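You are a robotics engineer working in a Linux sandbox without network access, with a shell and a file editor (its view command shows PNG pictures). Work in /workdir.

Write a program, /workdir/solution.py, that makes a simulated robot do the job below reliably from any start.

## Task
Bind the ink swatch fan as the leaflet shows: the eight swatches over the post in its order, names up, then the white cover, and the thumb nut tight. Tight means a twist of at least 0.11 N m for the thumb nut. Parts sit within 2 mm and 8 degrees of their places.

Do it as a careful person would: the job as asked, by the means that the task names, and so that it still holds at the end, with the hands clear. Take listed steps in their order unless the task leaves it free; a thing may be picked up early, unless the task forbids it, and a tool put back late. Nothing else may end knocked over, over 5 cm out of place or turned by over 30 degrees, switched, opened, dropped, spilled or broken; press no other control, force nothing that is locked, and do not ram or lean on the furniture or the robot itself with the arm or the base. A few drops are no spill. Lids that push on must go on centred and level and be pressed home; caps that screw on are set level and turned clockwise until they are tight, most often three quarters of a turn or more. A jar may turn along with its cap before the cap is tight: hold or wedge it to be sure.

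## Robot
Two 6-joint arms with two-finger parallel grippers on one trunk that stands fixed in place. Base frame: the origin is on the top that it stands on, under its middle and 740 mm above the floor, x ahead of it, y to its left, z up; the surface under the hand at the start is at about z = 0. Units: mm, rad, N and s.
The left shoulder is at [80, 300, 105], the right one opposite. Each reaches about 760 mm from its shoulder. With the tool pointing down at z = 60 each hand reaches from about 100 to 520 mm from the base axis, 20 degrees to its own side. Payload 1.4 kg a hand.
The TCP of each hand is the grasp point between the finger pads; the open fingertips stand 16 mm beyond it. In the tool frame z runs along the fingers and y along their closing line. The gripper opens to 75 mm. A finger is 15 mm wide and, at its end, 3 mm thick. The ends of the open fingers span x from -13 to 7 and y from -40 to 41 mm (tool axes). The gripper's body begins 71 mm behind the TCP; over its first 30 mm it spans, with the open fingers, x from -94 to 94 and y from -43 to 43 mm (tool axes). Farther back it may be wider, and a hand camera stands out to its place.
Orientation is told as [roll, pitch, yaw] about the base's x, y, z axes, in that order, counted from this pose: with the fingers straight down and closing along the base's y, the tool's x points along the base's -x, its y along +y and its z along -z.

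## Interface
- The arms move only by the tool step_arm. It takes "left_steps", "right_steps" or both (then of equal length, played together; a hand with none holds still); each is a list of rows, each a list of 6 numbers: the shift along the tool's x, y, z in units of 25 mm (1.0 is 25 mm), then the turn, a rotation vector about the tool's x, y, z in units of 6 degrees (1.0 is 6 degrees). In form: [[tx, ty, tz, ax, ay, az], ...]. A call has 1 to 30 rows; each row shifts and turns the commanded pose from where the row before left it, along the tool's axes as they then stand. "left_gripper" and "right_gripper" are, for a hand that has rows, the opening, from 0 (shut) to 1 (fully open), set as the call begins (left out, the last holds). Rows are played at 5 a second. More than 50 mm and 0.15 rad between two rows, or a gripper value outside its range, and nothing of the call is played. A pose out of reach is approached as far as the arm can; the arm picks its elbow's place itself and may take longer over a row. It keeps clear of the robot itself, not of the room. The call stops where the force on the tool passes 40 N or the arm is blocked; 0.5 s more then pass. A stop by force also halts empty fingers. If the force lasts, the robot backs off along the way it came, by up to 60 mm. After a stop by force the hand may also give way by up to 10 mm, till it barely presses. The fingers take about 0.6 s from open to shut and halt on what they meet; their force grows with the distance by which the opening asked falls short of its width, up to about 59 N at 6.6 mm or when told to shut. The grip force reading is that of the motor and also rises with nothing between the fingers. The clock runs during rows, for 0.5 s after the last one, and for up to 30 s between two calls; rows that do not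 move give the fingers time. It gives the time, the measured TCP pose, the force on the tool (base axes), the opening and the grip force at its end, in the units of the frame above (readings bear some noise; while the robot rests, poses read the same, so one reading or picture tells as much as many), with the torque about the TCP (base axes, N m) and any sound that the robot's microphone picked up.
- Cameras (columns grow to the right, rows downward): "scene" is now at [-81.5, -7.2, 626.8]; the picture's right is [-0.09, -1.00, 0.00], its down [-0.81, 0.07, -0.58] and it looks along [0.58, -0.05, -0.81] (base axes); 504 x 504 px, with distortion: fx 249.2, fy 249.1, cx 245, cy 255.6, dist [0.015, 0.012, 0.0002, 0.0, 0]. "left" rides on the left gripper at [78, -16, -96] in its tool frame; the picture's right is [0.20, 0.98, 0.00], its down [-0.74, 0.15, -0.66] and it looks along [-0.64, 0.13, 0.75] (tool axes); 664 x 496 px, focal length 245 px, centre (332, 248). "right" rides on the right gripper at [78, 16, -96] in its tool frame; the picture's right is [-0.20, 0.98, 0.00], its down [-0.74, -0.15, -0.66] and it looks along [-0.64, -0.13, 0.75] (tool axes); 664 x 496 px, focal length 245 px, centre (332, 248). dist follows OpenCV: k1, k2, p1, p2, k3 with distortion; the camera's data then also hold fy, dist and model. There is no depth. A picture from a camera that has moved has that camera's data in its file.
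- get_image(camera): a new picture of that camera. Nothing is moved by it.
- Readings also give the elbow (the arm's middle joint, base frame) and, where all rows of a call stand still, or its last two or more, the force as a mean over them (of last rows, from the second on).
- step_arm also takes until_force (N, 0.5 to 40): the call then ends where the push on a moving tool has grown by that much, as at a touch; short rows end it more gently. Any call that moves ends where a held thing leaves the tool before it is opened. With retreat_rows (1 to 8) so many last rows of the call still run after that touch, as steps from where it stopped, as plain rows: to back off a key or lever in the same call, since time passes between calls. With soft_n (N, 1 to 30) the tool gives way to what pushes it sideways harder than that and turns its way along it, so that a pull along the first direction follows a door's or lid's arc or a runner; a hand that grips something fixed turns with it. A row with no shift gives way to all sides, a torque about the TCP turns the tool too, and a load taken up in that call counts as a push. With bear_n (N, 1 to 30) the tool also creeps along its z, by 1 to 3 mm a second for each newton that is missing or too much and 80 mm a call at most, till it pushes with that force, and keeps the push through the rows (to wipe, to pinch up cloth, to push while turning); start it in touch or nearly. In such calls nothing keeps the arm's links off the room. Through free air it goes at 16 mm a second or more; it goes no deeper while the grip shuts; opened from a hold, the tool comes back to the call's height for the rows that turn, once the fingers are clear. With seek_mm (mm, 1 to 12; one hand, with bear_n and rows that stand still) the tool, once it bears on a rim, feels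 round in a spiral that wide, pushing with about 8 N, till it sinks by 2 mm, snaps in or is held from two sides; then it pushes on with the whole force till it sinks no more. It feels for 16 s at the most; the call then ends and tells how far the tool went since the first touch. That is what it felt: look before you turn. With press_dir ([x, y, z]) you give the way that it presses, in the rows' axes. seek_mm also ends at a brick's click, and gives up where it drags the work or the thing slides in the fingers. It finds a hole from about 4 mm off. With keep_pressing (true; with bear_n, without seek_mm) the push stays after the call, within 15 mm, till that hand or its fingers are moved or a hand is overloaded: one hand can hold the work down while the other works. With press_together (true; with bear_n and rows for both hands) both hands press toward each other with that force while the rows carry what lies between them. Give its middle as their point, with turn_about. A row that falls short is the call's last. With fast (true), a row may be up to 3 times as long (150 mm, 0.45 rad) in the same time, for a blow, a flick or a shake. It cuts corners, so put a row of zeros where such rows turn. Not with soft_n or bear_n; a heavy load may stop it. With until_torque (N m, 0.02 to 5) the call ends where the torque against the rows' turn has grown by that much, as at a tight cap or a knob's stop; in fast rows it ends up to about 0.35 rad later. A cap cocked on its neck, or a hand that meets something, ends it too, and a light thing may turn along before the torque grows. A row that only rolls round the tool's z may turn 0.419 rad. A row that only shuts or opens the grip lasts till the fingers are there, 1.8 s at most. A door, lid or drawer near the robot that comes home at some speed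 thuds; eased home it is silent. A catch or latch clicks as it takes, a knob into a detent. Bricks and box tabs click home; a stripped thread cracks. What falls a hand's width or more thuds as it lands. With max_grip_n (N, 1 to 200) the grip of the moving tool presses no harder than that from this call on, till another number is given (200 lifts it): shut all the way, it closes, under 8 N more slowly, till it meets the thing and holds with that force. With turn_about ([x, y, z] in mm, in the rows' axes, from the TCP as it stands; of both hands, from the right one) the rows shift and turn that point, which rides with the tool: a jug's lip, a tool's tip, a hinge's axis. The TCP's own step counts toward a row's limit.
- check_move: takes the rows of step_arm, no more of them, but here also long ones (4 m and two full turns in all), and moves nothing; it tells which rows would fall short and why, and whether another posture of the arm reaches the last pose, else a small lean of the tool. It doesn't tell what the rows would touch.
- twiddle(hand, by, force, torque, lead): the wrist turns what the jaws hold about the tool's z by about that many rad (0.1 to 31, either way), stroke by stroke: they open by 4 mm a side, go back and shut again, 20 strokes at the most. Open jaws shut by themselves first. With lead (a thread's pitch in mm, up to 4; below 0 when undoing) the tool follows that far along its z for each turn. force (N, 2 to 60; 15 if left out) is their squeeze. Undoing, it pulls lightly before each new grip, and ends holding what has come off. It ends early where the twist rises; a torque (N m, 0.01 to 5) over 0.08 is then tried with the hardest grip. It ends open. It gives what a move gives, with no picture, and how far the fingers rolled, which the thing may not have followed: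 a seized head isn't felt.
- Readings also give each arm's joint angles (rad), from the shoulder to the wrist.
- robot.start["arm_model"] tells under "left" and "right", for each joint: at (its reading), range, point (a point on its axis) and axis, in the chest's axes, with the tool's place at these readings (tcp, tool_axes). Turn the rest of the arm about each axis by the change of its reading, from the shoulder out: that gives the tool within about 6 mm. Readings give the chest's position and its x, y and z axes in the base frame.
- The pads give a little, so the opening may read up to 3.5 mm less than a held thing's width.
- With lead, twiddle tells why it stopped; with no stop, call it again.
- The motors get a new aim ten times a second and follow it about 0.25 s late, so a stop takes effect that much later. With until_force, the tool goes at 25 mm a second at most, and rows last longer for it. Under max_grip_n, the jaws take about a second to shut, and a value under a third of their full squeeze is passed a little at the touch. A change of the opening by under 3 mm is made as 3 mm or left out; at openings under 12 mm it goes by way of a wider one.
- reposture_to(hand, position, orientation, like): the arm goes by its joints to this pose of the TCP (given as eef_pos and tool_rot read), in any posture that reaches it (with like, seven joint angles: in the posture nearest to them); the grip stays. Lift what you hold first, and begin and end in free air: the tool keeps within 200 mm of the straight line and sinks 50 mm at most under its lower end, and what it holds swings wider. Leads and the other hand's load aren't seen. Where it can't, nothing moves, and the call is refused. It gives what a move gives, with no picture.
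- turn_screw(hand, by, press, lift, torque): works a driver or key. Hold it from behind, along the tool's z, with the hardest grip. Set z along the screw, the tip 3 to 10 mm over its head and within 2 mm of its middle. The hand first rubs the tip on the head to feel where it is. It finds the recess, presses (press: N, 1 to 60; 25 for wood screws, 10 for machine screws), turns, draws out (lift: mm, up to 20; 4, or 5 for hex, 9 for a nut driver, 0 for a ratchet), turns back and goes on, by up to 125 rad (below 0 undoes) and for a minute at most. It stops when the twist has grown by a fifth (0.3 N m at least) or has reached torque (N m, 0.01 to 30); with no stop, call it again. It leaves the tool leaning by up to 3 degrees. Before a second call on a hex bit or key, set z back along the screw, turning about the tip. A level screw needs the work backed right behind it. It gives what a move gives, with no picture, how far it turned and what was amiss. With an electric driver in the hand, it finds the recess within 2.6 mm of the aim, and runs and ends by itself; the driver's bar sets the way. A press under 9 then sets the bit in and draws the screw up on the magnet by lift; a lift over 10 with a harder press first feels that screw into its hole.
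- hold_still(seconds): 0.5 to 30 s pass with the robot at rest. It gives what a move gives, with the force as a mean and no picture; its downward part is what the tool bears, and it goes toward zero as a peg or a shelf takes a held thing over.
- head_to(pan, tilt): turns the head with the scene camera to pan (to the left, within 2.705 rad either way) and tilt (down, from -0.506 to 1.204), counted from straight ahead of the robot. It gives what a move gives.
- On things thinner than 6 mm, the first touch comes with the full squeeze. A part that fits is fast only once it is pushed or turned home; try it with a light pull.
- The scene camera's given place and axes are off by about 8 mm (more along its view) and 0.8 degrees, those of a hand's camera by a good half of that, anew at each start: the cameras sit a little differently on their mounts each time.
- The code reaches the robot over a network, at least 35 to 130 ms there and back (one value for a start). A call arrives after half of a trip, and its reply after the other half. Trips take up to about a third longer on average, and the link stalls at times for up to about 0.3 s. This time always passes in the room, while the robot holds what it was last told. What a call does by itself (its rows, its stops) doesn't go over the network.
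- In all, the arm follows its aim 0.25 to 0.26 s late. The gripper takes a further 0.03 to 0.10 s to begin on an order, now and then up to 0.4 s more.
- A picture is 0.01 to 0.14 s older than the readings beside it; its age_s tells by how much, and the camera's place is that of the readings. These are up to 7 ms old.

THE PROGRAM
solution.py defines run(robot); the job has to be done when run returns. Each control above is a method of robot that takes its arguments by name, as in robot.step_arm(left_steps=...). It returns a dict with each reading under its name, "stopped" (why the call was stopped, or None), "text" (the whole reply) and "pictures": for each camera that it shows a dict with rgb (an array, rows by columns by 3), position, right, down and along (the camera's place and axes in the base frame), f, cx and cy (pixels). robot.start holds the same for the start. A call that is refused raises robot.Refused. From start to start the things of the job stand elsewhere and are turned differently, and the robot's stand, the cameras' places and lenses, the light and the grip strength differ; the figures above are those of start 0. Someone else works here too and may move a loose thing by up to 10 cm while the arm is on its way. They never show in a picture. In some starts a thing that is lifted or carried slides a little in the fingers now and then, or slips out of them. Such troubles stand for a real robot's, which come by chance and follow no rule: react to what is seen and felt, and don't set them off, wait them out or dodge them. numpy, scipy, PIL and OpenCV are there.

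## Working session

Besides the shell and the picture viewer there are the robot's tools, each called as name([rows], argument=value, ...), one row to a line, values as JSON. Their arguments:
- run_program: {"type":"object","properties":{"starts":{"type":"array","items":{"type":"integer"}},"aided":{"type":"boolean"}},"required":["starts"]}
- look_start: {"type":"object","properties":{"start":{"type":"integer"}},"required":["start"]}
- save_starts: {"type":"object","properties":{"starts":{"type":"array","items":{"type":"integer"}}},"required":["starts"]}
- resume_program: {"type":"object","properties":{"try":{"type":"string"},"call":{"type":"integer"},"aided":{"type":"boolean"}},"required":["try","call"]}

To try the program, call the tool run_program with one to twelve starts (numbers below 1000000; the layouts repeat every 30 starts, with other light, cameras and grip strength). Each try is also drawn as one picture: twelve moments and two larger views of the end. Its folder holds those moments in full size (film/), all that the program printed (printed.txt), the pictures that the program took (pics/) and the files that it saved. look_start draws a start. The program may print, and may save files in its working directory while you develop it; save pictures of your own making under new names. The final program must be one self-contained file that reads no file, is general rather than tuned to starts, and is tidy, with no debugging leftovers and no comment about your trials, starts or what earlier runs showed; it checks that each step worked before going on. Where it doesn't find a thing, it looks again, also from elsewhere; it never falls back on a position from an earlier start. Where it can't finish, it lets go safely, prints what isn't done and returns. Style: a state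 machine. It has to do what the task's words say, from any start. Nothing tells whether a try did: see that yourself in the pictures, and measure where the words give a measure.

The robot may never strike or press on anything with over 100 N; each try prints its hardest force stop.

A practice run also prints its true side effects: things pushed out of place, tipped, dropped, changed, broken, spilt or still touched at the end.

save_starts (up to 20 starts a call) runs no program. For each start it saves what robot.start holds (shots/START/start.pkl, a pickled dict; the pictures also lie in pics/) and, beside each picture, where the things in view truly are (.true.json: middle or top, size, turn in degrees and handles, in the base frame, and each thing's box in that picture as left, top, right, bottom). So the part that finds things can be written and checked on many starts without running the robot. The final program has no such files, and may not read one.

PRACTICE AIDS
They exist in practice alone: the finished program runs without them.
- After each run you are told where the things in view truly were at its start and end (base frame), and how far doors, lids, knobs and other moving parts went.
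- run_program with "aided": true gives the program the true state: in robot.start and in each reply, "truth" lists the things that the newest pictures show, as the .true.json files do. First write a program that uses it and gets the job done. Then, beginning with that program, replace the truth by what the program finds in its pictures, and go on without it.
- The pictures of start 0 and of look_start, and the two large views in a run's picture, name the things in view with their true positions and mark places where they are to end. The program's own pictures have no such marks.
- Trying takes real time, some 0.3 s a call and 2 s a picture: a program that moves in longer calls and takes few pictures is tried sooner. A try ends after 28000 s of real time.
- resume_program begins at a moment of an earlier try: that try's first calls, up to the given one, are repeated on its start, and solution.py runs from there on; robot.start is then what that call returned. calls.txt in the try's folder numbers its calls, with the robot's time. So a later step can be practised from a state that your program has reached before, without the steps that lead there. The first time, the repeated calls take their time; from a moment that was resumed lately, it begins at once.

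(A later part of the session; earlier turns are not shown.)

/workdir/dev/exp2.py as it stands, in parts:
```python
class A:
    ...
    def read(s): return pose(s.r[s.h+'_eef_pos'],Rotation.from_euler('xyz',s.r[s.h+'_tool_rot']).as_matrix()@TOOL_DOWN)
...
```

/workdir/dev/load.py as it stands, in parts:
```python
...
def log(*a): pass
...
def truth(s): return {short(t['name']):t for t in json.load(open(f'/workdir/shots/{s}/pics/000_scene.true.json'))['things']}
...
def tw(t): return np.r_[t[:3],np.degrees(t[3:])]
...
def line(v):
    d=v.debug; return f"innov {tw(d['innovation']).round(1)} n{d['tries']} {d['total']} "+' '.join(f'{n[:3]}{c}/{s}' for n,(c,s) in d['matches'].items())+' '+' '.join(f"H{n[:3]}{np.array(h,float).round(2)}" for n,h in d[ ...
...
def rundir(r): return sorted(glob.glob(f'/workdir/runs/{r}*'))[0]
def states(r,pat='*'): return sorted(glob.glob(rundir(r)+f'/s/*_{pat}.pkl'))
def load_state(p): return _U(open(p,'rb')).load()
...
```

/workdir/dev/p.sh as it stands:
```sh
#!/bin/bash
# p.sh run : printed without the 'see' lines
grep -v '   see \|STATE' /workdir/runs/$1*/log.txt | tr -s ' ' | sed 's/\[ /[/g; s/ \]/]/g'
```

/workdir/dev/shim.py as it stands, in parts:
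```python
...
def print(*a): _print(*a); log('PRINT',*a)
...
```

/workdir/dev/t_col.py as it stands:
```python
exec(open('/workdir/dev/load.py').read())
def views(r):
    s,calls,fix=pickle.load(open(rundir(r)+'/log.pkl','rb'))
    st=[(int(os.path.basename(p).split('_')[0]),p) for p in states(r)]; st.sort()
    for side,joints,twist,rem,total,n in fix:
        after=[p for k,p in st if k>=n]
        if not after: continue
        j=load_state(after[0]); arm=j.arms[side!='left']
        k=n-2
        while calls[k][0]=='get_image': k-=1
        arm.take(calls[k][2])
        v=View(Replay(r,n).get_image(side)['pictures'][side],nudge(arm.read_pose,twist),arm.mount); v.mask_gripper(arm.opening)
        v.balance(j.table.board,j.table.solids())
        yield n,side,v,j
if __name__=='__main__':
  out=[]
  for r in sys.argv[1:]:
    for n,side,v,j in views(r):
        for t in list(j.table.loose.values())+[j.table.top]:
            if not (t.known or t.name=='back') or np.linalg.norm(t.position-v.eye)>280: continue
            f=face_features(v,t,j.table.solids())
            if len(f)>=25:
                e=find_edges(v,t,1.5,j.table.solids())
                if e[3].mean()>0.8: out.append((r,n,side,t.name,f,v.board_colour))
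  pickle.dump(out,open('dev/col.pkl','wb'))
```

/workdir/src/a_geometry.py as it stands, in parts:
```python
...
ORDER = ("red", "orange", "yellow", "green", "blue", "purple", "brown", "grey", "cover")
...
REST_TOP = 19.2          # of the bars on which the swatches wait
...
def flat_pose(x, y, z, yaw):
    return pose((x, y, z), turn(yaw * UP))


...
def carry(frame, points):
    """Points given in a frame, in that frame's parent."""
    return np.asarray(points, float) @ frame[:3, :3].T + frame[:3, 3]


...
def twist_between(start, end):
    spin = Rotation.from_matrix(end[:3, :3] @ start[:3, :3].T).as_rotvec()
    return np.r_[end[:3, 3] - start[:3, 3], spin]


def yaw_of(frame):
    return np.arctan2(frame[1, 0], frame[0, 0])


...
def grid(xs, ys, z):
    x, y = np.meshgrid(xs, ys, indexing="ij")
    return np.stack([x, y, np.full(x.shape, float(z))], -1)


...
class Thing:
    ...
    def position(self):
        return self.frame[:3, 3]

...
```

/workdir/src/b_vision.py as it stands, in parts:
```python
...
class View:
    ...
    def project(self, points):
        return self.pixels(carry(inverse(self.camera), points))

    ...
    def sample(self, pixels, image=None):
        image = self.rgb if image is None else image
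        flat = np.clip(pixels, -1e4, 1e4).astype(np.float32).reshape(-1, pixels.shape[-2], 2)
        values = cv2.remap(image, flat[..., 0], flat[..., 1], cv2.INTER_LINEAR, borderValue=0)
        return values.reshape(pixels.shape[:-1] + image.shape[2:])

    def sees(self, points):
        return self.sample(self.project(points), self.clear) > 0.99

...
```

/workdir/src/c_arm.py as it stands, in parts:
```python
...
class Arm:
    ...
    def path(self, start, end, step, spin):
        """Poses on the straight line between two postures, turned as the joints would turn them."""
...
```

View /workdir/view/t.png

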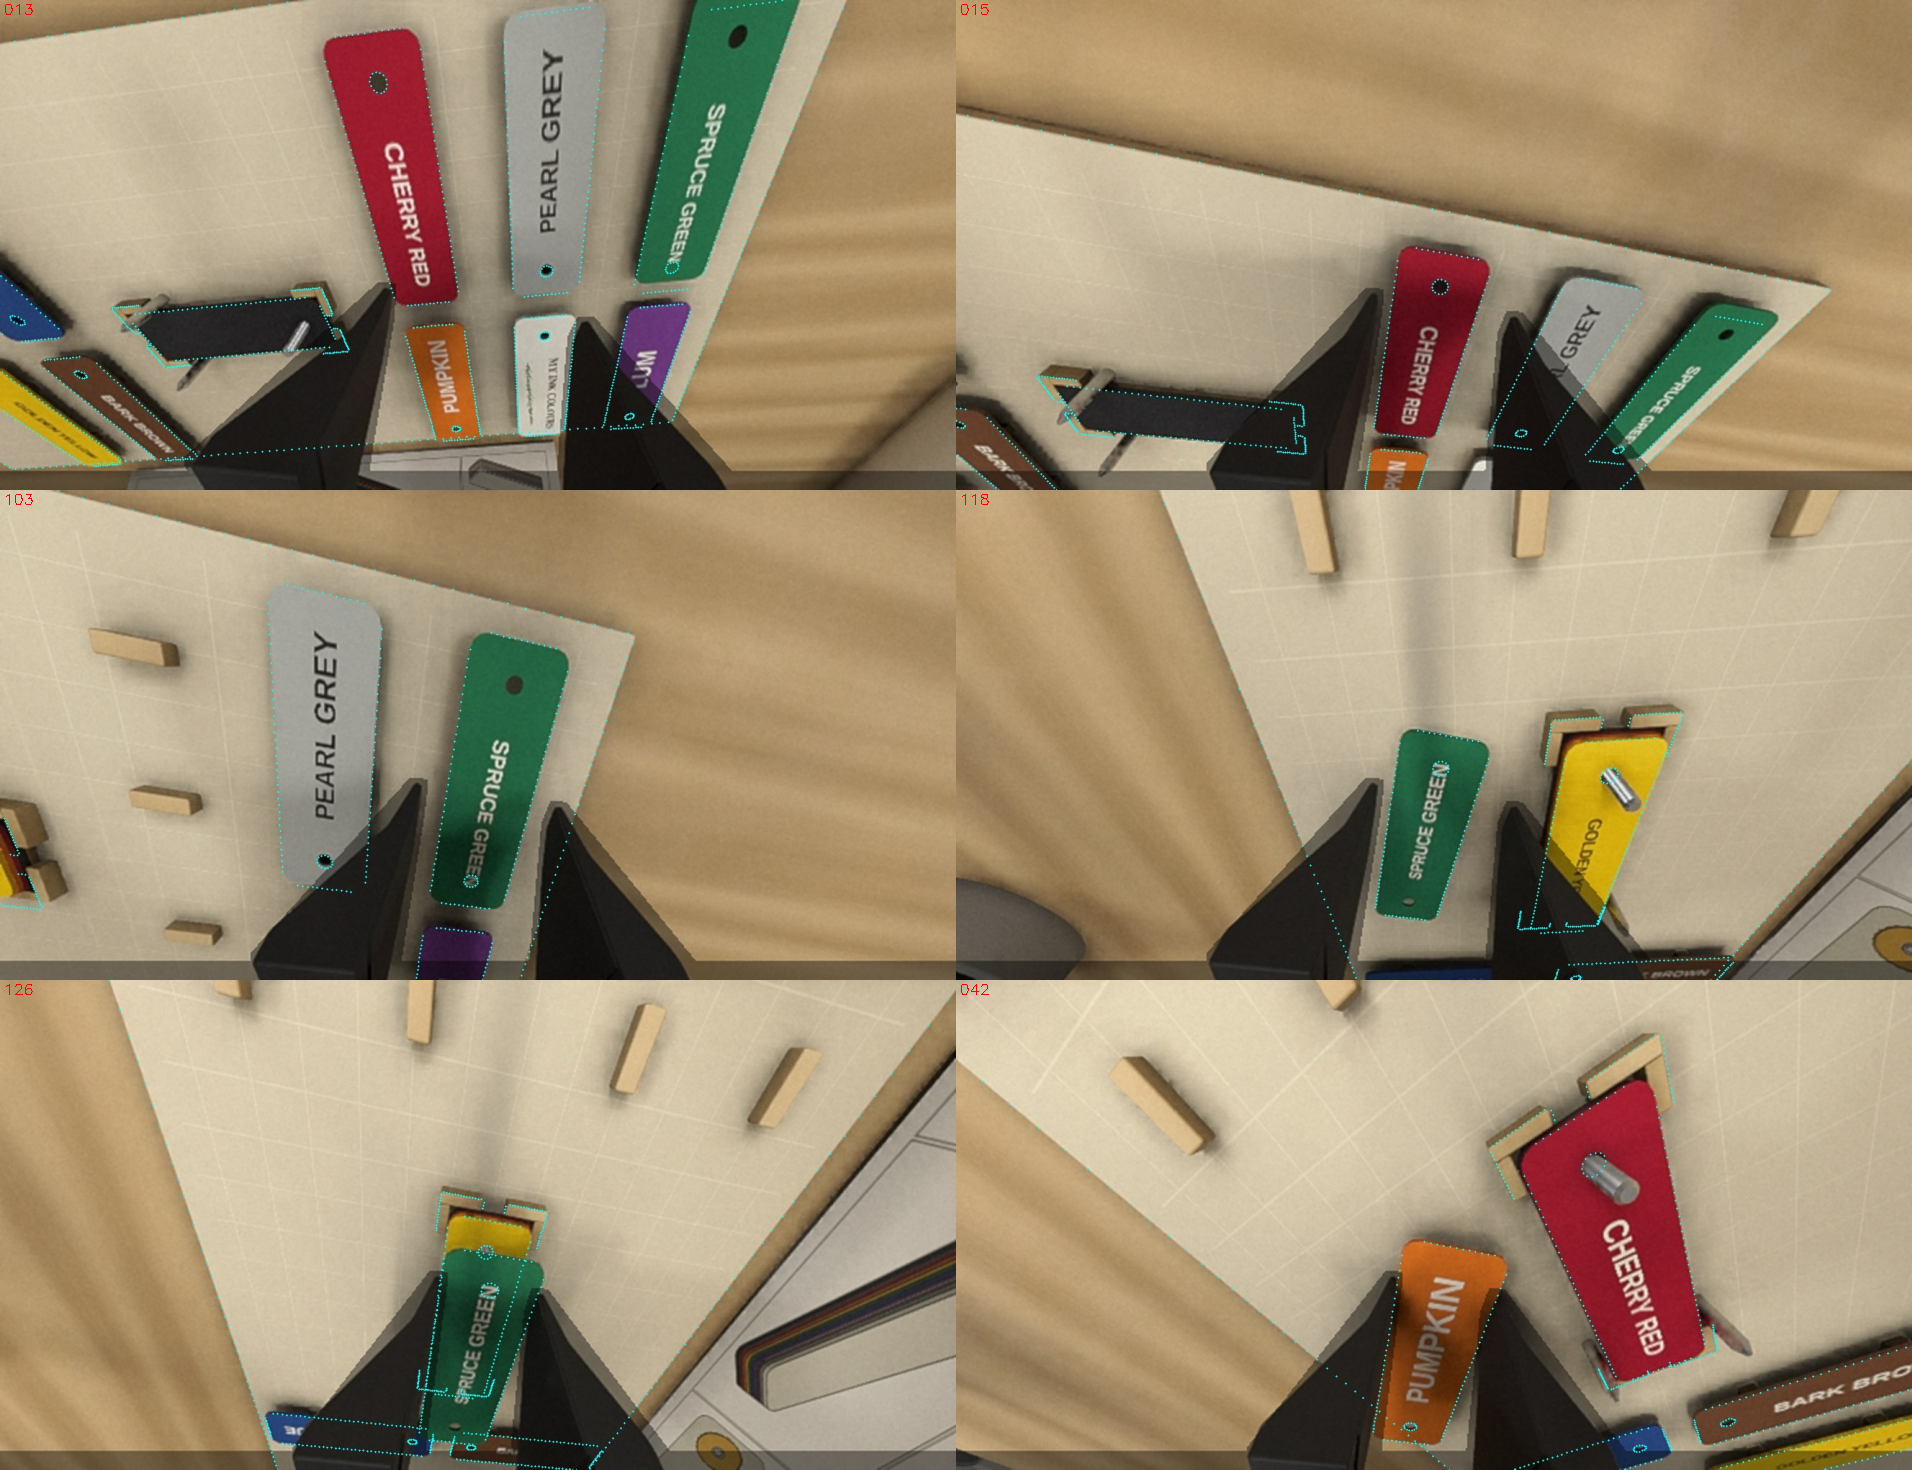

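```bash
cd /workdir && dev/p.sh 017_start15 | cut -c1-200 | tail -32; python3 - <<'E'
exec(open('dev/load.py').read())
for s in (15,0,7,22):
    t=truth(s)
    print(s,[ (k,v.get('middle'),v.get('size'),v.get('turn'), {kk:vv for kk,vv in v.items() if kk not in('name','middle','size','turn','box')}) for k,v in t.items() if k not in ORDER])
E
```

```text
[345 733s] find nut 0.04 [365.52 -52.33]
[347 737s] find nut 0.06 [363.52 -56.33]
[349 740s] find nut 0.04 [483.52 269.67]
[352 749s] find nut 0.07 [311.52 -10.33]
[354 753s] find nut 0.15 [475.52 -200.33]
[356 757s] find nut 0.05 [489.52 295.67]
[358 761s] find nut 0.05 [419.52 257.67]
[361 766s] find nut 0.54 [473.52 -180.33]
[363 772s] refit nut (31, 62) False [5.7 -1.8 -4.6 17.8 15.9 1.9]
[365 776s] refit nut (40, 62) True [5.7 -5.8 -0.1 2.9 15.9 0.2]
[367 811s] refit nut (34, 62) False [-2.6 3.6 -0.5 1.8 4.4 -0.2]
[369 815s] refit nut (37, 62) False [-4.4 -2. 2.3 3.7 17. -0.5]
[371 822s] refit nut (38, 62) True [-0.3 7. 2.8 -10.1 1.1 0.6]
[373 856s] refit nut (33, 62) False [-2.2 -2.5 -2.4 20.1 0.5 -0.3]
[375 861s] refit nut (35, 62) False [-2. -7.6 -3.5 15.6 14.4 -1.2]
[377 867s] refit nut (34, 62) False [-0.4 0.7 1.5 0. 0.3 0.]
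[379 872s] find nut 0.04 [477.52 -156.33]
[381 877s] find nut 0.04 [273.52 -256.33]
[383 880s] find nut 0.05 [475.52 -154.33]
[385 885s] find nut 0.05 [507.52 65.67]
[388 892s] find nut 0.23 [463.52 -150.33]
[390 896s] find nut 0.06 [363.52 -56.33]
[392 900s] find nut 0.04 [483.52 269.67]
[395 908s] find nut 0.06 [311.52 -10.33]
[397 912s] find nut 0.11 [475.52 -202.33]
[399 916s] find nut 0.04 [489.52 297.67]
[401 920s] find nut 0.05 [363.52 257.67]
[404 926s] find nut 0.54 [473.52 -178.33]
[406 931s] refit nut (34, 62) False [4.3 -4.4 -0. 0. 0. -0.5]
[408 936s] refit nut (32, 62) False [7.1 -6.2 -0. -0. -0. -0.6]
[410 942s] refit nut (39, 62) True [5.3 -0.5 2. -7.7 16.1 0.2]
[412 948s] PRINT Not done: these parts are not on the post: nut
15 [('nut', None, [24.0, 24.0, 13.0], None, {'centre': [468.0, -182.0, 11.0], 'yaw': -52.0, 'tilt': 48, 'foot_top_z': [-6.0, 28.0]}), ('back', None, [120.0, 38.0, 32.0], None, {'centre': [320.0, 60.0, 32.0], 'yaw': -90.0, 'tilt': 0, 'foot_top_z': [16.0, 48.0]}), ('beige project board', None, [620.0, 280.0, 45.0], None, {'centre': [320.0, 60.0, 23.0], 'yaw': -90.0, 'tilt': 0, 'foot_top_z': [0.0, 45.0]}), ('leaflet', None, [420.0, 193.0, 265.0], None, {'centre': [580.0, 60.0, 133.0], 'yaw': -90.0, 'tilt': 0, 'foot_top_z': [0.0, 265.0]})]
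0 [('nut', None, [24.0, 24.0, 13.0], None, {'centre': [389.0, -337.0, 17.0], 'yaw': 173.0, 'tilt': 0, 'foot_top_z': [10.0, 23.0]}), ('back', None, [120.0, 38.0, 32.0], None, {'centre': [320.0, -90.0, 32.0], 'yaw': -90.0, 'tilt': 0, 'foot_top_z': [16.0, 48.0]}), ('beige project board', None, [620.0, 280.0, 45.0], None, {'centre': [320.0, -90.0, 23.0], 'yaw': -90.0, 'tilt': 0, 'foot_top_z': [0.0, 45.0]}), ('green t-shirt', None, None, None, {'centre': [521.0, 598.0, 34.0], 'corners': [[432.0, 577.0, 77.0], [592.0, 494.0, 6.0], [614.0, 648.0, 5.0], [423.0, 675.0, 23.0]], 'top_z': 104.0, 'own_corners': [[489.0, 587.0, 13.0], [515.0, 580.0, 5.0], [579.0, 512.0, 5.0], [494.0, 698.0, 6.0]], 'lies_open': 0.21, 'neck': [565.0, 615.0, 6.0]}), ('shirt basket', None, [320.0, 250.0, 85.0], None, {'centre': [520.0, 600.0, 43.0], 'yaw': -90.0, 'tilt': 0, 'foot_top_z': [0.0, 85.0]}), ('leaflet', None, [420.0, 193.0, 265.0], None, {'centre': [578.0, -1.0, 133.0], 'yaw': -91.0, 'tilt': 0, 'foot_top_z': [0.0, 265.0]}), ('folded red t-shirt', None, [189.0, 229.0, 21.0], None, {'centre': [95.0, 605.0, 31.0], 'yaw': -89.0, 'tilt': 0, 'foot_top_z': [21.0, 42.0]})]
7 [('nut', None, [24.0, 24.0, 13.0], None, {'centre': [288.0, -222.0, 17.0], 'yaw': -128.0, 'tilt': 0, 'foot_top_z': [10.0, 23.0]}), ('back', None, [120.0, 38.0, 32.0], None, {'centre': [370.0, 60.0, 32.0], 'yaw': -90.0, 'tilt': 0, 'foot_top_z': [16.0, 48.0]}), ('beige project board', None, [620.0, 280.0, 45.0], None, {'centre': [370.0, 60.0, 23.0], 'yaw': -90.0, 'tilt': 0, 'foot_top_z': [0.0, 45.0]}), ('leaflet', None, [420.0, 193.0, 265.0], None, {'centre': [630.0, 60.0, 133.0], 'yaw': -90.0, 'tilt': 0, 'foot_top_z': [0.0, 265.0]})]
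22 [('nut', None, [24.0, 24.0, 13.0], None, {'centre': [444.0, -283.0, 17.0], 'yaw': -46.0, 'tilt': 0, 'foot_top_z': [10.0, 23.0]}), ('leaflet', None, [420.0, 193.0, 265.0], None, {'centre': [637.0, 121.0, 133.0], 'yaw': -91.0, 'tilt': 0, 'foot_top_z': [0.0, 265.0]}), ('back', None, [120.0, 38.0, 32.0], None, {'centre': [370.0, 10.0, 32.0], 'yaw': -90.0, 'tilt': 0, 'foot_top_z': [16.0, 48.0]}), ('beige project board', None, [620.0, 280.0, 45.0], None, {'centre': [370.0, 10.0, 23.0], 'yaw': -90.0, 'tilt': 0, 'foot_top_z': [0.0, 45.0]}), ('green t-shirt', None, None, None, {'centre': [571.0, 698.0, 34.0], 'corners': [[482.0, 677.0, 77.0], [642.0, 594.0, 6.0], [664.0, 748.0, 5.0], [473.0, 775.0, 23.0]], 'top_z': 104.0, 'own_corners': [[539.0, 687.0, 13.0], [565.0, 680.0, 5.0], [629.0, 612.0, 5.0], [544.0, 798.0, 6.0]], 'lies_open': 0.21, 'neck': [615.0, 715.0, 6.0]}), ('shirt basket', None, [320.0, 250.0, 85.0], None, {'centre': [570.0, 700.0, 43.0], 'yaw': -90.0, 'tilt': 0, 'foot_top_z': [0.0, 85.0]})]
```

```bash
cd /workdir && python3 - <<'E'
exec(open('dev/t_col.py').read().split("if __name__")[0])
tiles=[]
c=np.array([468,-182,11.])
for n,side,v,j in views('017_start15'):
    p=v.project(c[None])[0]
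    d=np.linalg.norm(v.eye-c)
    if 20<p[0]<644 and 20<p[1]<320 and d<300 and v.sees(c[None])[0]:
        r=int(245*45/d)
        im=cv2.getRectSubPix(v.rgb.astype(np.uint8),(2*r,2*r),(float(p[0]),float(p[1])))
        im=cv2.resize(im,(260,260),interpolation=cv2.INTER_CUBIC)[...,::-1].copy()
        e=(v.eye-c)/d
        cv2.putText(im,f'{n}{side[0]} d{d:.0f} az{np.degrees(np.arctan2(e[1],e[0])):.0f} el{np.degrees(np.arcsin(e[2])):.0f}',(3,14),0,0.5,(0,0,255),1)
        tiles.append(im)
tiles=tiles[:21]
while len(tiles)%7: tiles.append(np.zeros_like(tiles[0]))
cv2.imwrite('view/t.png',np.vstack([np.hstack(tiles[i:i+7]) for i in range(0,len(tiles),7)]))
E
```

```text
(no output)
```

View /workdir/view/t.png

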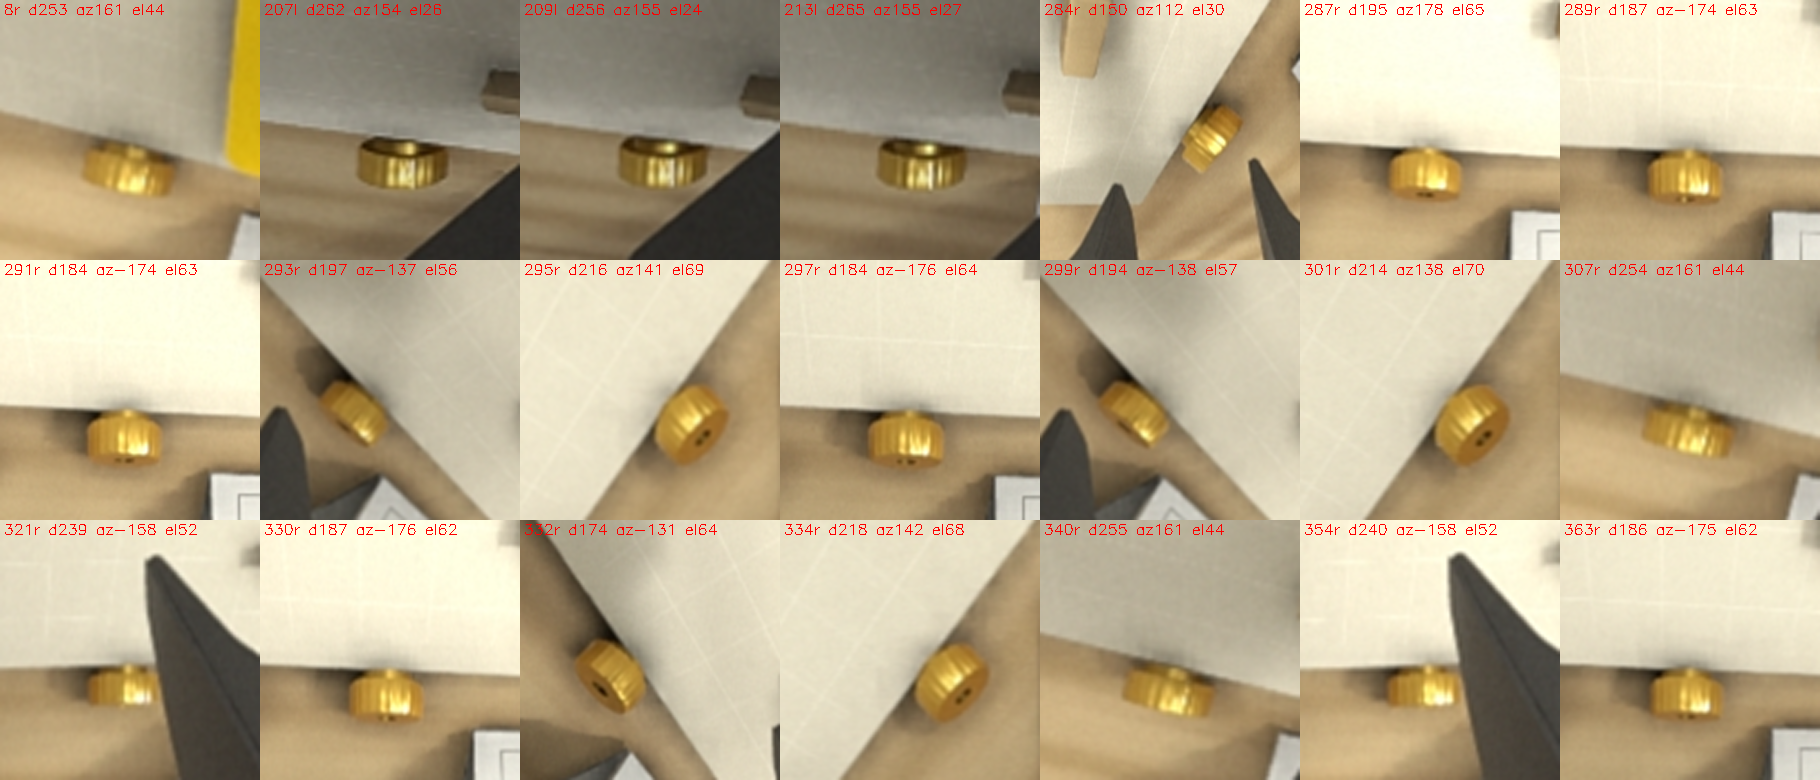

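```bash
cd /workdir && python3 - <<'E'
exec(open('dev/load.py').read())
r='017_start7'
s,calls,fix=pickle.load(open(rundir(r)+'/log.pkl','rb'))
for p in states(r):
    n=int(os.path.basename(p).split('_')[0])
    if n>540:
        j=load_state(p); a=j.arms[0]
        print(os.path.basename(p), (a.lag*1000).round(), tw(twist_between(a.read_pose,a.command)).round(1))
for i in list(range(686,716))+list(range(790,808)):
    name,kw,rep=calls[i]
    if name!='step_arm': continue
    extra=[l for l in rep['text'].split('\n') if not l.startswith(('left_','right_','chest','head','time'))]
    print(i+1,len(kw.get('left_steps',[])),np.array(rep['left_eef_pos']),np.degrees(rep['left_tool_rot']).round(1),np.array(rep['left_joint angles']),rep['left_ft_force'],str(extra)[:150])
E
```

```text
554_lay_out.pkl [  10. -106.  135.  -35.    4.    2.] [-24.6  14.1  -9.4   1.    0.4  -0.5]
560_locate.pkl [ 23. -99. 113. -18.   1.  16.] [-23.1  11.7   4.7  -0.3  -0.6  -0.6]
560_pick.pkl [ 23. -99. 113. -18.   1.  16.] [-23.1  11.7   4.7  -0.3  -0.6  -0.6]
560_plan.pkl [ 23. -99. 113. -18.   1.  16.] [-23.1  11.7   4.7  -0.3  -0.6  -0.6]
568_thread.pkl [ 26. -95. 109. -17.   5.  20.] [-22.3  12.    5.8  -0.5  -0.9  -0.4]
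620_lay_out.pkl [  11. -116.  161.  -48.    0.    2.] [-27.2  15.3 -12.1   0.8   0.6  -0.2]
626_locate.pkl [  11. -116.  161.  -48.    0.    2.] [-23.6  15.6   2.1  -0.3  -0.3  -0.6]
626_pick.pkl [  11. -116.  161.  -48.    0.    2.] [-23.6  15.6   2.1  -0.3  -0.3  -0.6]
626_plan.pkl [  11. -116.  161.  -48.    0.    2.] [-23.6  15.6   2.1  -0.3  -0.3  -0.6]
636_thread.pkl [  24. -106.  124.  -27.    1.   16.] [-24.5  13.9   3.7  -0.4  -0.7  -0.6]
688_lay_out.pkl [  13. -124.  167.  -48.    6.    1.] [-29.2  16.5 -11.9   0.8   0.2  -0.3]
694_locate.pkl [  13. -124.  167.  -48.    6.    1.] [-24.4  16.3   3.6  -0.3  -0.7  -0.7]
694_pick.pkl [  13. -124.  167.  -48.    6.    1.] [-24.4  16.3   3.6  -0.3  -0.7  -0.7]
694_plan.pkl [  13. -124.  167.  -48.    6.    1.] [-24.4  16.3   3.6  -0.3  -0.7  -0.7]
702_thread.pkl [  28. -112.  131.  -22.    9.   17.] [-25.7  16.    4.1  -0.4  -1.2  -0.6]
774_lay_out.pkl [  28. -112.  131.  -22.    9.   17.] [-33.3  18.5  -5.8   1.1  -0.   -0.5]
780_locate.pkl [  34. -134.  143.  -17.    7.   22.] [-30.9  16.7   7.6  -0.4  -0.8  -0.4]
780_pick.pkl [  34. -134.  143.  -17.    7.   22.] [-30.9  16.7   7.6  -0.4  -0.8  -0.4]
780_plan.pkl [  34. -134.  143.  -17.    7.   22.] [-30.9  16.7   7.6  -0.4  -0.8  -0.4]
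788_thread.pkl [  38. -133.  142.  -14.    9.   30.] [-30.6  16.7   7.7  -0.3  -1.1  -0.4]
846_lay_out.pkl [  16. -155.  193.  -42.   10.    8.] [-35.5  20.3  -7.6   1.2   0.2  -0.2]
852_give_up.pkl [  16. -155.  193.  -42.   10.    8.] [-33.3  20.    6.6  -0.1  -0.8  -0.7]
852_locate.pkl [  16. -155.  193.  -42.   10.    8.] [-33.3  20.    6.6  -0.1  -0.8  -0.7]
852_plan.pkl [  16. -155.  193.  -42.   10.    8.] [-33.3  20.    6.6  -0.1  -0.8  -0.7]
853_finish.pkl [  16. -155.  193.  -42.   10.    8.] [-33.7  20.2   6.4  -0.1  -0.8  -0.4]
854_end.pkl [  16. -155.  193.  -42.   10.    8.] [-32.7  21.3   5.8   0.3  -0.2   0.1]
854_report.pkl [  16. -155.  193.  -42.   10.    8.] [-32.7  21.3   5.8   0.3  -0.2   0.1]
687 12 [368.2  99.3  64. ] [  0.2  -4.2 -87.7] [ 0.65  0.44  0.    1.51  1.14  1.52 -0.89] [4.6, -2.3, 7.2] ["left joints allow a turn about the tool's z of: [1.047, -3.142]"]
689 14 [286.1 107.1  33.1] [  0.   -4.5 -87.7] [ 0.78  0.22  0.    1.94  0.92  1.52 -0.75] [0.5, 0.1, 1.3] ["left joints allow a turn about the tool's z of: [1.222, -2.967]"]
691 4 [286.  106.4  27.9] [  0.   -4.8 -87.7] [ 0.78  0.23  0.    1.96  0.9   1.51 -0.75] [2.8, -0.5, 7.3] ["left joints allow a turn about the tool's z of: [1.222, -2.967]"]
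692 3 [289.9 105.7  28.3] [  1.   -5.2 -87.8] [ 0.78  0.22  0.    1.96  0.89  1.52 -0.76] [1.8, -1.6, 6.2] ["left joints allow a turn about the tool's z of: [1.222, -2.967]"]
693 3 [288.6 111.4  69.2] [  0.8  -4.8 -87.7] [ 0.76  0.17  0.    1.86  1.05  1.52 -0.76] [-0.6, -1.2, -1.6] ["left joints allow a turn about the tool's z of: [1.222, -2.967]"]
695 9 [287.2 113.8  41.5] [ -0.2  -1.4 -87.4] [ 0.78  0.24  0.    1.89  1.    1.55 -0.75] [0.3, -0.2, 1.4] ["left joints allow a turn about the tool's z of: [1.222, -2.967]"]
697 7 [286.4 106.4  31. ] [  0.2  -1.2 -87.4] [ 0.8   0.26  0.    1.9   0.96  1.56 -0.73] [0.7, -0.2, 0.4] ["left joints allow a turn about the tool's z of: [1.222, -2.967]"]
699 3 [286.3 105.7  27.4] [  0.2  -1.2 -87.4] [ 0.8   0.27  0.    1.91  0.94  1.56 -0.72] [-1.4, 2.7, 3.7] ["left joints allow a turn about the tool's z of: [1.222, -2.967]"]
700 5 [284.8 105.8  27.5] [  0.1  -0.8 -87.4] [ 0.81  0.27  0.    1.91  0.95  1.56 -0.72] [0.3, 0.4, 4.3] ["left joints allow a turn about the tool's z of: [1.222, -2.967]"]
701 4 [285.3 106.6  49.6] [ -0.5  -0.2 -87.4] [ 0.8   0.26  0.    1.84  1.05  1.56 -0.72] [-0.3, 0.5, -2.3] ["left joints allow a turn about the tool's z of: [1.222, -2.967]"]
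703 13 [366.8  93.9  79.1] [  0.3  -0.3 -87.8] [ 0.68  0.49  0.    1.4   1.25  1.57 -0.85] [-1.1, 1.3, -0.3] ["left joints allow a turn about the tool's z of: [1.222, -2.967]"]
705 7 [366.1  93.7  74.6] [  0.3   0.2 -87.6] [ 0.69  0.49  0.    1.41  1.24  1.58 -0.84] [-0.1, 1.0, 0.1] ["left joints allow a turn about the tool's z of: [1.222, -2.967]"]
706 7 [366.3  93.4  74.6] [  0.2   0.  -87.8] [ 0.68  0.49  0.    1.41  1.24  1.57 -0.85] [-2.5, 2.1, 0.5] ["left joints allow a turn about the tool's z of: [1.222, -2.967]"]
707 7 [367.   93.5  74.5] [  0.3  -0.1 -87.5] [ 0.68  0.5   0.    1.41  1.24  1.57 -0.85] [0.0, -0.4, 0.9] ["left joints allow a turn about the tool's z of: [1.222, -2.967]"]
708 12 [367.2  93.1  65.8] [  0.3  -0.1 -87.5] [ 0.68  0.5   0.    1.43  1.2   1.57 -0.84] [0.7, 1.2, 0.0] ["left joints allow a turn about the tool's z of: [1.222, -2.967]"]
710 8 [367.2  93.4  75. ] [  0.3   0.  -87.9] [ 0.68  0.5   0.    1.4   1.24  1.57 -0.85] [-0.1, 0.5, 1.6] ["left joints allow a turn about the tool's z of: [1.222, -2.967]"]
711 7 [366.6  92.8  75.1] [  0.5  -0.1 -87.7] [ 0.69  0.49  0.    1.41  1.23  1.58 -0.84] [-0.8, 0.5, 0.6] ["left joints allow a turn about the tool's z of: [1.222, -2.967]"]
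712 7 [367.2  93.4  74.5] [  0.4   0.  -87.7] [ 0.68  0.49  0.    1.41  1.24  1.58 -0.85] [-1.5, 0.8, 0.1] ["left joints allow a turn about the tool's z of: [1.222, -2.967]"]
713 12 [367.   92.8  64.9] [  0.5   0.  -87.7] [ 0.68  0.5   0.    1.44  1.2   1.58 -0.85] [1.2, -0.4, 3.4] ["left joints allow a turn about the tool's z of: [1.222, -2.967]"]
715 8 [367.4  92.4  74.2] [  0.3  -0.1 -87.8] [ 0.68  0.5   0.    1.4   1.24  1.57 -0.85] [-0.2, 1.1, -0.2] ["left joints allow a turn about the tool's z of: [1.222, -2.967]"]
716 7 [367.9  93.2  74.3] [  0.4  -0.2 -87.8] [ 0.68  0.5   0.    1.4   1.23  1.57 -0.85] [0.6, 0.5, 1.0] ["left joints allow a turn about the tool's z of: [1.222, -2.967]"]
791 7 [366.   92.4  75.7] [  0.3  -0.6 -87.2] [ 0.68  0.49  0.    1.41  1.24  1.57 -0.84] [-1.8, 0.7, 0.5] ["left joints allow a turn about the tool's z of: [1.222, -2.967]"]
792 7 [366.5  92.1  75.4] [  0.2  -0.5 -87.1] [ 0.68  0.49  0.    1.4   1.24  1.57 -0.84] [0.2, -0.4, 0.3] ["left joints allow a turn about the tool's z of: [1.222, -2.967]"]
793 7 [365.5  93.2  75.8] [  0.2  -0.3 -86.9] [ 0.68  0.49  0.    1.41  1.24  1.57 -0.83] [-0.7, 1.0, 0.6] ["left joints allow a turn about the tool's z of: [1.222, -2.967]"]
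794 12 [365.9  92.   66.8] [  0.3  -0.4 -86.9] [ 0.68  0.5   0.    1.44  1.2   1.57 -0.83] [0.0, 0.3, 0.7] ["left joints allow a turn about the tool's z of: [1.222, -2.967]"]
796 8 [365.5  93.2  75. ] [  0.1  -0.2 -87.2] [ 0.68  0.49  0.    1.41  1.24  1.57 -0.84] [-0.4, 0.7, 1.0] ["left joints allow a turn about the tool's z of: [1.222, -2.967]"]
797 7 [365.1  92.8  74.7] [  0.1  -0.3 -87.2] [ 0.68  0.49  0.    1.41  1.24  1.57 -0.84] [1.2, -0.6, 0.6] ["left joints allow a turn about the tool's z of: [1.222, -2.967]"]
798 7 [366.3  96.1  74.6] [  0.2  -0.4 -87.4] [ 0.68  0.48  0.    1.42  1.23  1.57 -0.85] [0.2, 1.1, 1.0] ["left joints allow a turn about the tool's z of: [1.222, -2.967]"]
799 14 [366.3  96.5  64.6] [  0.3  -0.5 -87.4] [ 0.68  0.48  0.    1.46  1.19  1.57 -0.85] [2.2, -1.7, 4.3] ["left joints allow a turn about the tool's z of: [1.222, -2.967]"]
801 8 [366.7  96.4  71.3] [  0.3  -0.4 -87.3] [ 0.68  0.48  0.    1.43  1.22  1.57 -0.85] [0.0, 0.7, 0.7] ["left joints allow a turn about the tool's z of: [1.222, -2.967]"]
802 7 [367.   98.3  70.8] [  0.6  -0.3 -87.2] [ 0.67  0.48  0.    1.44  1.21  1.57 -0.85] [0.4, 0.7, 0.2] ["left joints allow a turn about the tool's z of: [1.222, -2.967]"]
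803 7 [365.6  98.8  68.8] [  0.2  -0.2 -87.2] [ 0.67  0.48  0.    1.45  1.21  1.57 -0.85] [-1.3, 0.5, 0.1] ["left joints allow a turn about the tool's z of: [1.222, -2.967]"]
804 12 [366.1  98.2  64.1] [  0.3  -0.1 -87.3] [ 0.67  0.48  0.    1.46  1.19  1.57 -0.85] [3.4, -2.1, 5.9] ["left joints allow a turn about the tool's z of: [1.222, -2.967]"]
805 4 [366.3  98.5  63.7] [  0.5   0.1 -87.3] [ 0.68  0.48  0.    1.47  1.19  1.58 -0.85] [2.9, -2.6, 7.2] ["left joints allow a turn about the tool's z of: [1.222, -2.967]"]
807 8 [366.3  97.9  68.1] [  0.3  -1.1 -87.3] [ 0.67  0.47  0.    1.46  1.19  1.56 -0.85] [-0.4, 0.3, 0.6] ["left joints allow a turn about the tool's z of: [1.222, -2.967]"]
808 7 [366.7  98.6  68.8] [  0.3  -1.1 -87.2] [ 0.67  0.47  0.    1.46  1.19  1.56 -0.85] [0.4, 0.6, 1.1] ["left joints allow a turn about the tool's z of: [1.222, -2.967]"]
```

```bash
cd /workdir && python3 - <<'E'
exec(open('dev/load.py').read())
for r in ('017_start7','017_start1','017_start4','017_start8'):
    print(r)
    for p in sorted(states(r,'thread')+states(r,'lower')+states(r,'start_nut')+states(r,'finish'))[:22]:
        j=load_state(p); a=j.arms[0]
        print('  ',os.path.basename(p), (a.lag*1000).round(), tw(twist_between(a.read_pose,a.command)).round(1))
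E
```

```text
017_start7
   021_thread.pkl [ -6.  -5. -10.   4.  -6.  -5.] [ 2.  -0.6  4.2 -0.7 -0.8  0. ]
   026_lower.pkl [ -4.  -4. -11.   7.  -2.  -4.] [-0.2  1.1 -5.6  0.3  0.3 -0.3]
   055_thread.pkl [ -3.  -6. -12.  14.  -0.   1.] [ 1.3 -1.2  7.2 -0.6 -0.7  0.1]
   062_lower.pkl [ -5.  -6. -15.  15.  -3.  -2.] [-0.3  0.7 -2.3  0.5  0.5  0.2]
   091_thread.pkl [ -2. -10. -16.  19.  -0.  -1.] [ 1.2 -0.7  8.  -0.4 -0.6  0. ]
   096_lower.pkl [ -4.  -7. -14.  16.  -0.  -2.] [-0.7  2.  -1.9  0.7  0.3  0.4]
   124_thread.pkl [ -5. -11. -16.  17.   0.  -2.] [ 1.8 -0.3  8.  -0.4 -0.5  0.2]
   186_thread.pkl [ -6. -19.  -1.  16.  -3.  -8.] [-0.4  1.   8.3 -0.7 -0.5 -0.3]
   248_thread.pkl [ -2. -28.  15.   8.  -2.  -7.] [-3.3  3.1  7.7 -0.8 -0.7 -0.4]
   312_thread.pkl [  1. -46.  29.  11.   2.  -4.] [-6.2  5.5  9.1 -0.7 -0.9 -0.3]
   380_thread.pkl [  9. -57.  58.  -4.   5.   1.] [-10.7   7.3   5.4  -0.1  -0.7  -0.6]
   443_thread.pkl [ 19. -73.  68.   3.   6.   9.] [-15.4   8.4   8.1  -0.3  -0.9  -0.6]
   504_thread.pkl [ 23. -87.  89.  -5.   6.  18.] [-19.5  10.3   7.4  -0.5  -0.8  -0.4]
   568_thread.pkl [ 26. -95. 109. -17.   5.  20.] [-22.3  12.    5.8  -0.5  -0.9  -0.4]
   636_thread.pkl [  24. -106.  124.  -27.    1.   16.] [-24.5  13.9   3.7  -0.4  -0.7  -0.6]
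   702_thread.pkl [  28. -112.  131.  -22.    9.   17.] [-25.7  16.    4.1  -0.4  -1.2  -0.6]
   788_thread.pkl [  38. -133.  142.  -14.    9.   30.] [-30.6  16.7   7.7  -0.3  -1.1  -0.4]
   853_finish.pkl [  16. -155.  193.  -42.   10.    8.] [-33.7  20.2   6.4  -0.1  -0.8  -0.4]
017_start1
   021_thread.pkl [-2. -4. -6.  5. -4. -6.] [ 0.5 -1.9  3.9 -0.9 -0.5 -0.3]
   026_lower.pkl [-0. -2. -6.  7. -1. -2.] [-1.8  1.3 -5.1  0.6  0.3  0.1]
   056_thread.pkl [-3. -3. -7.  8. -2. -5.] [ 0.3 -1.5  7.4 -1.1 -0.4 -0.2]
   061_lower.pkl [-3. -4. -9.  8. -1. -3.] [-0.8  0.8 -2.4  0.4 -0.1  0.3]
   090_thread.pkl [-2. -5. -7.  9. -4. -2.] [ 0.2 -1.5  5.8 -0.8 -0.3  0.3]
   095_lower.pkl [-3. -4. -6.  8. -3. -3.] [-0.8  1.4 -5.2  0.6  0.1  0.3]
   122_thread.pkl [ -7.  -3. -12.   8.  -5.  -6.] [ 1.5 -2.1  6.5 -0.9 -0.2 -0. ]
   127_lower.pkl [ -5.  -0. -13.   9.  -3.  -4.] [ 0.   0.8 -4.9  0.7  0.3  0.4]
   156_thread.pkl [ -5.   1. -12.   9.  -2.  -2.] [ 2.3 -2.2  6.8 -1.1 -0.5  0.2]
   161_lower.pkl [ -7.   3. -12.   7.  -5.  -6.] [ 0.1  0.8 -5.   0.7  0.3 -0. ]
   192_thread.pkl [-8. -2. -8.  7. -7. -6.] [ 1.8 -2.   7.5 -1.2 -0.1  0.1]
   198_lower.pkl [-10.   0. -12.  10.  -7. -10.] [ 1.   2.5 -4.1  0.7  0.6  0.1]
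   229_thread.pkl [-5. -7. -1.  5. -7. -8.] [ 1.3 -1.1  6.5 -1.2 -0.1 -0. ]
   234_lower.pkl [ -6.  -5.  -2.   5.  -6. -11.] [-0.2  2.  -4.1  0.6  0.5 -0.2]
   264_thread.pkl [ -9.  -5. -10.  12.  -8. -13.] [ 1.8 -0.2  8.9 -1.2 -0.2 -0.1]
   269_lower.pkl [ -7.   1. -12.  13.  -6. -11.] [-0.   1.7 -4.3  0.7  0.6 -0.2]
   282_thread.pkl [ -9.   1. -19.  17.  -8. -12.] [ 3.2 -0.4  5.2 -0.6 -0.1 -0.2]
   287_lower.pkl [ -8.   1. -17.  15.  -9. -11.] [ 0.1  1.1 -3.4  0.5  0.5  0.3]
   301_thread.pkl [ -8.   1. -17.  15.  -9. -11.] [ 1.3  2.2  0.7 -0.5  0.1  0.2]
   306_start_nut.pkl [ -8.   1. -17.  15.  -9. -11.] [ 1.3  2.2  0.7 -0.5  0.1  0.2]
   421_finish.pkl [ -8.   1. -17.  15.  -9. -11.] [ 1.3  2.2  0.7 -0.5  0.1  0.2]
017_start4
   021_thread.pkl [-4. -6. -7.  6. -2. -7.] [ 2.4 -2.   3.7 -0.5 -0.6 -0.2]
   028_lower.pkl [-2. -5. -8.  6. -2. -5.] [-0.8  0.5 -3.9  0.5  0.3  0.1]
   057_thread.pkl [-2. -6. -8.  8. -4. -3.] [ 0.8 -2.6  5.7 -0.8 -0.7 -0.2]
   063_lower.pkl [-1. -3. -8.  7. -2. -3.] [-1.4  0.5 -5.   0.6  0.3  0.2]
   092_thread.pkl [-4. -7. -3.  6. -3. -5.] [ 0.1 -0.8  4.4 -0.6 -0.3  0. ]
   107_thread.pkl [ -9.  -6. -18.  18.  -7. -12.] [ 2.7 -2.   8.8 -1.2 -0.5 -0.3]
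   124_thread.pkl [-10.  -7. -24.  19.  -6. -17.] [ 5.1 -2.2 10.3 -1.4 -0.5 -0.3]
   129_lower.pkl [ -8.  -0. -35.  25.  -9. -18.] [ 2.1 -0.8  0.7 -0.   0.1 -0.1]
   156_thread.pkl [-10. -12. -19.  16.  -7. -16.] [ 3.3 -1.4  8.8 -1.2 -0.5 -0.3]
   161_lower.pkl [ -9.  -2. -30.  20.  -7. -13.] [ 2.   0.1  0.3 -0.1  0.  -0.2]
   190_thread.pkl [-12. -16. -17.  15.  -9. -19.] [ 4.  -1.8  8.5 -1.3 -0.4 -0.1]
   197_lower.pkl [ -9.  -7. -22.  16.  -7. -13.] [ 1.3  1.1 -0.7  0.1  0.2  0.1]
   226_thread.pkl [ -9. -14. -16.  18.  -7. -10.] [ 2.5 -1.6 11.4 -1.3 -0.6 -0.2]
   232_lower.pkl [ -9.  -8. -21.  16.  -6. -12.] [1.6 1.  0.2 0.  0.2 0.1]
   245_thread.pkl [ -9.  -7. -22.  16.  -7.  -7.] [ 2.8 -0.4  9.  -0.9 -0.2  0. ]
   253_lower.pkl [-11.  -9. -21.  15. -16. -10.] [ 1.2 -0.7 -0.2 -0.4  0.2  0. ]
   282_thread.pkl [-10.  -9. -28.  23.  -8. -14.] [ 2.9 -2.6 12.5 -1.6 -0.6 -0.2]
   288_lower.pkl [-11.  -7. -25.  18. -11. -12.] [ 1.8 -0.1  1.2 -0.3  0.   0.1]
   301_thread.pkl [ -7.  -4. -22.  15. -11. -10.] [ 3.9 -1.3  9.  -0.9 -0.9  0.1]
   307_lower.pkl [ -6.  -9. -22.  15.  -5.  -8.] [ 1.3 -1.5  0.6 -0.2 -0.3  0. ]
   350_thread.pkl [ -3. -10. -18.  13. -10.  -4.] [ 2.5 -3.6  8.2 -1.3 -0.7 -0.2]
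   358_start_nut.pkl [ -5.  -7. -19.  14.  -9.  -5.] [ 0.8 -1.5 -3.7 -0.   0.4  0.2]
017_start8
   021_thread.pkl [-4. -4. -6.  6. -3. -4.] [ 1.8 -2.1  3.9 -0.7 -0.6  0. ]
   026_lower.pkl [-4. -5. -6.  6. -2. -6.] [-0.9  1.5 -4.1  0.8  0.4  0.2]
   060_thread.pkl [ -5.  -4.  -5.   6.  -5. -10.] [ 1.8 -2.7  5.7 -1.3 -0.5 -0.3]
   065_lower.pkl [-5. -7. -7.  9. -2. -8.] [-0.7  1.7 -4.1  0.6  0.2 -0.1]
   095_thread.pkl [-4. -3. -8. 11. -4. -7.] [ 1.9 -2.1  3.7 -0.9 -0.3 -0.2]
   101_lower.pkl [ -5.  -4.  -5.   4.  -4. -13.] [ 0.2  0.7 -4.8  0.7  0.4 -0.1]
   129_thread.pkl [ -7.  -2.  -8.   7.  -4. -12.] [ 1.1 -1.5  5.1 -1.2 -0.2 -0.4]
   134_lower.pkl [ -7.  -2.  -8.   6.  -4. -10.] [ 0.3  0.7 -4.9  0.6  0.4 -0.1]
   163_thread.pkl [ -7.   2. -11.   7.  -4.  -9.] [ 2.6 -2.4  4.8 -1.2 -0.3 -0.1]
   169_lower.pkl [ -7.   0. -11.   6.  -4.  -9.] [ 0.6  0.8 -5.4  0.7  0.4  0.2]
   198_thread.pkl [ -9.   4.  -9.   5.  -3. -14.] [ 3.7 -2.9  4.5 -1.1 -0.4 -0.2]
   203_lower.pkl [ -7.   5. -13.   7.  -2. -12.] [ 1.   1.2 -5.4  0.8  0.  -0.3]
   216_thread.pkl [ -9.   1.   1.  -6.  -4. -15.] [ 3.  -0.1  4.3 -0.6 -0.2 -0.1]
   221_lower.pkl [-13.   5. -10.   4.  -9. -18.] [ 0.9  1.8 -7.5  0.2  0.3  0.1]
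   250_thread.pkl [-13.  -4.  -0.  -2.  -4. -17.] [ 4.  -1.1  3.4 -1.1 -0.4 -0.3]
   260_lower.pkl [-13.   1.  -3.  -4.  -3. -14.] [ 1.9  2.4 -7.3  0.3  0.4  0.1]
   273_thread.pkl [-13.  15. -18.   3.  -2. -16.] [ 6.3  1.4  2.3 -0.4 -0.8 -0.3]
   279_lower.pkl [-15.  -1.  -1.  -2.  -4. -17.] [ 2.5  3.4 -7.2  0.7  0.3  0.3]
   294_thread.pkl [-15.  -1.  -1.  -2.  -4. -17.] [ 4.9  0.5  3.6 -1.1 -0.6 -0.1]
   300_start_nut.pkl [-15.  -1.  -1.  -2.  -4. -17.] [ 6.2  3.9 -1.2 -0.1 -0.1 -0.2]
   426_finish.pkl [-15.  -1.  -1.  -2.  -4. -17.] [ 6.2  3.9 -1.2 -0.1 -0.1 -0.2]
```

```bash
cd /workdir && python3 - <<'E'
exec(open('dev/t_col.py').read().split("if __name__")[0])
tiles=[];got=set()
for n,side,v,j in views('017_start8'):
    for name,rest in j.table.rests.items():
        if name in got or name not in [b.name for b in j.table.bound]: continue
        pts=carry(flat_pose(*rest.position[:2],REST_TOP,yaw_of(rest.frame)),grid(np.arange(-64,64.1,0.25),np.arange(-28,28.1,0.25),0))
        if v.sees(pts).mean()>0.99 and np.linalg.norm(v.eye-rest.position)<210:
            im=v.sample(v.project(pts)).astype(np.uint8).transpose(1,0,2)[...,::-1].copy()
            for x in range(-60,61,10): cv2.line(im,((x+64)*4,0),((x+64)*4,12),(0,0,255),1)
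            for y in range(-20,21,10): cv2.line(im,(0,(y+28)*4),(12,(y+28)*4),(0,0,255),1)
            cv2.putText(im,f'{n} {name}',(20,30),0,0.5,(0,0,255),1)
            tiles.append(im); got.add(name)
while len(tiles)%3: tiles.append(np.zeros_like(tiles[0]))
cv2.imwrite('view/t.png',np.vstack([np.hstack(tiles[i:i+3]) for i in range(0,len(tiles),3)]))
E
grep -h "see" runs/017_start{1,4,5,8}/log.txt | grep -o "nut[0-9]*/[0-9]*" | awk -F'[t/]' '$3>=40{printf "%.1f\n",$2/$3}' | sort | uniq -c
```

```text
      1 0.1
      1 0.2
      1 0.3
      2 0.5
      2 0.6
      6 0.7
     12 0.8
     33 0.9
     28 1.0
```

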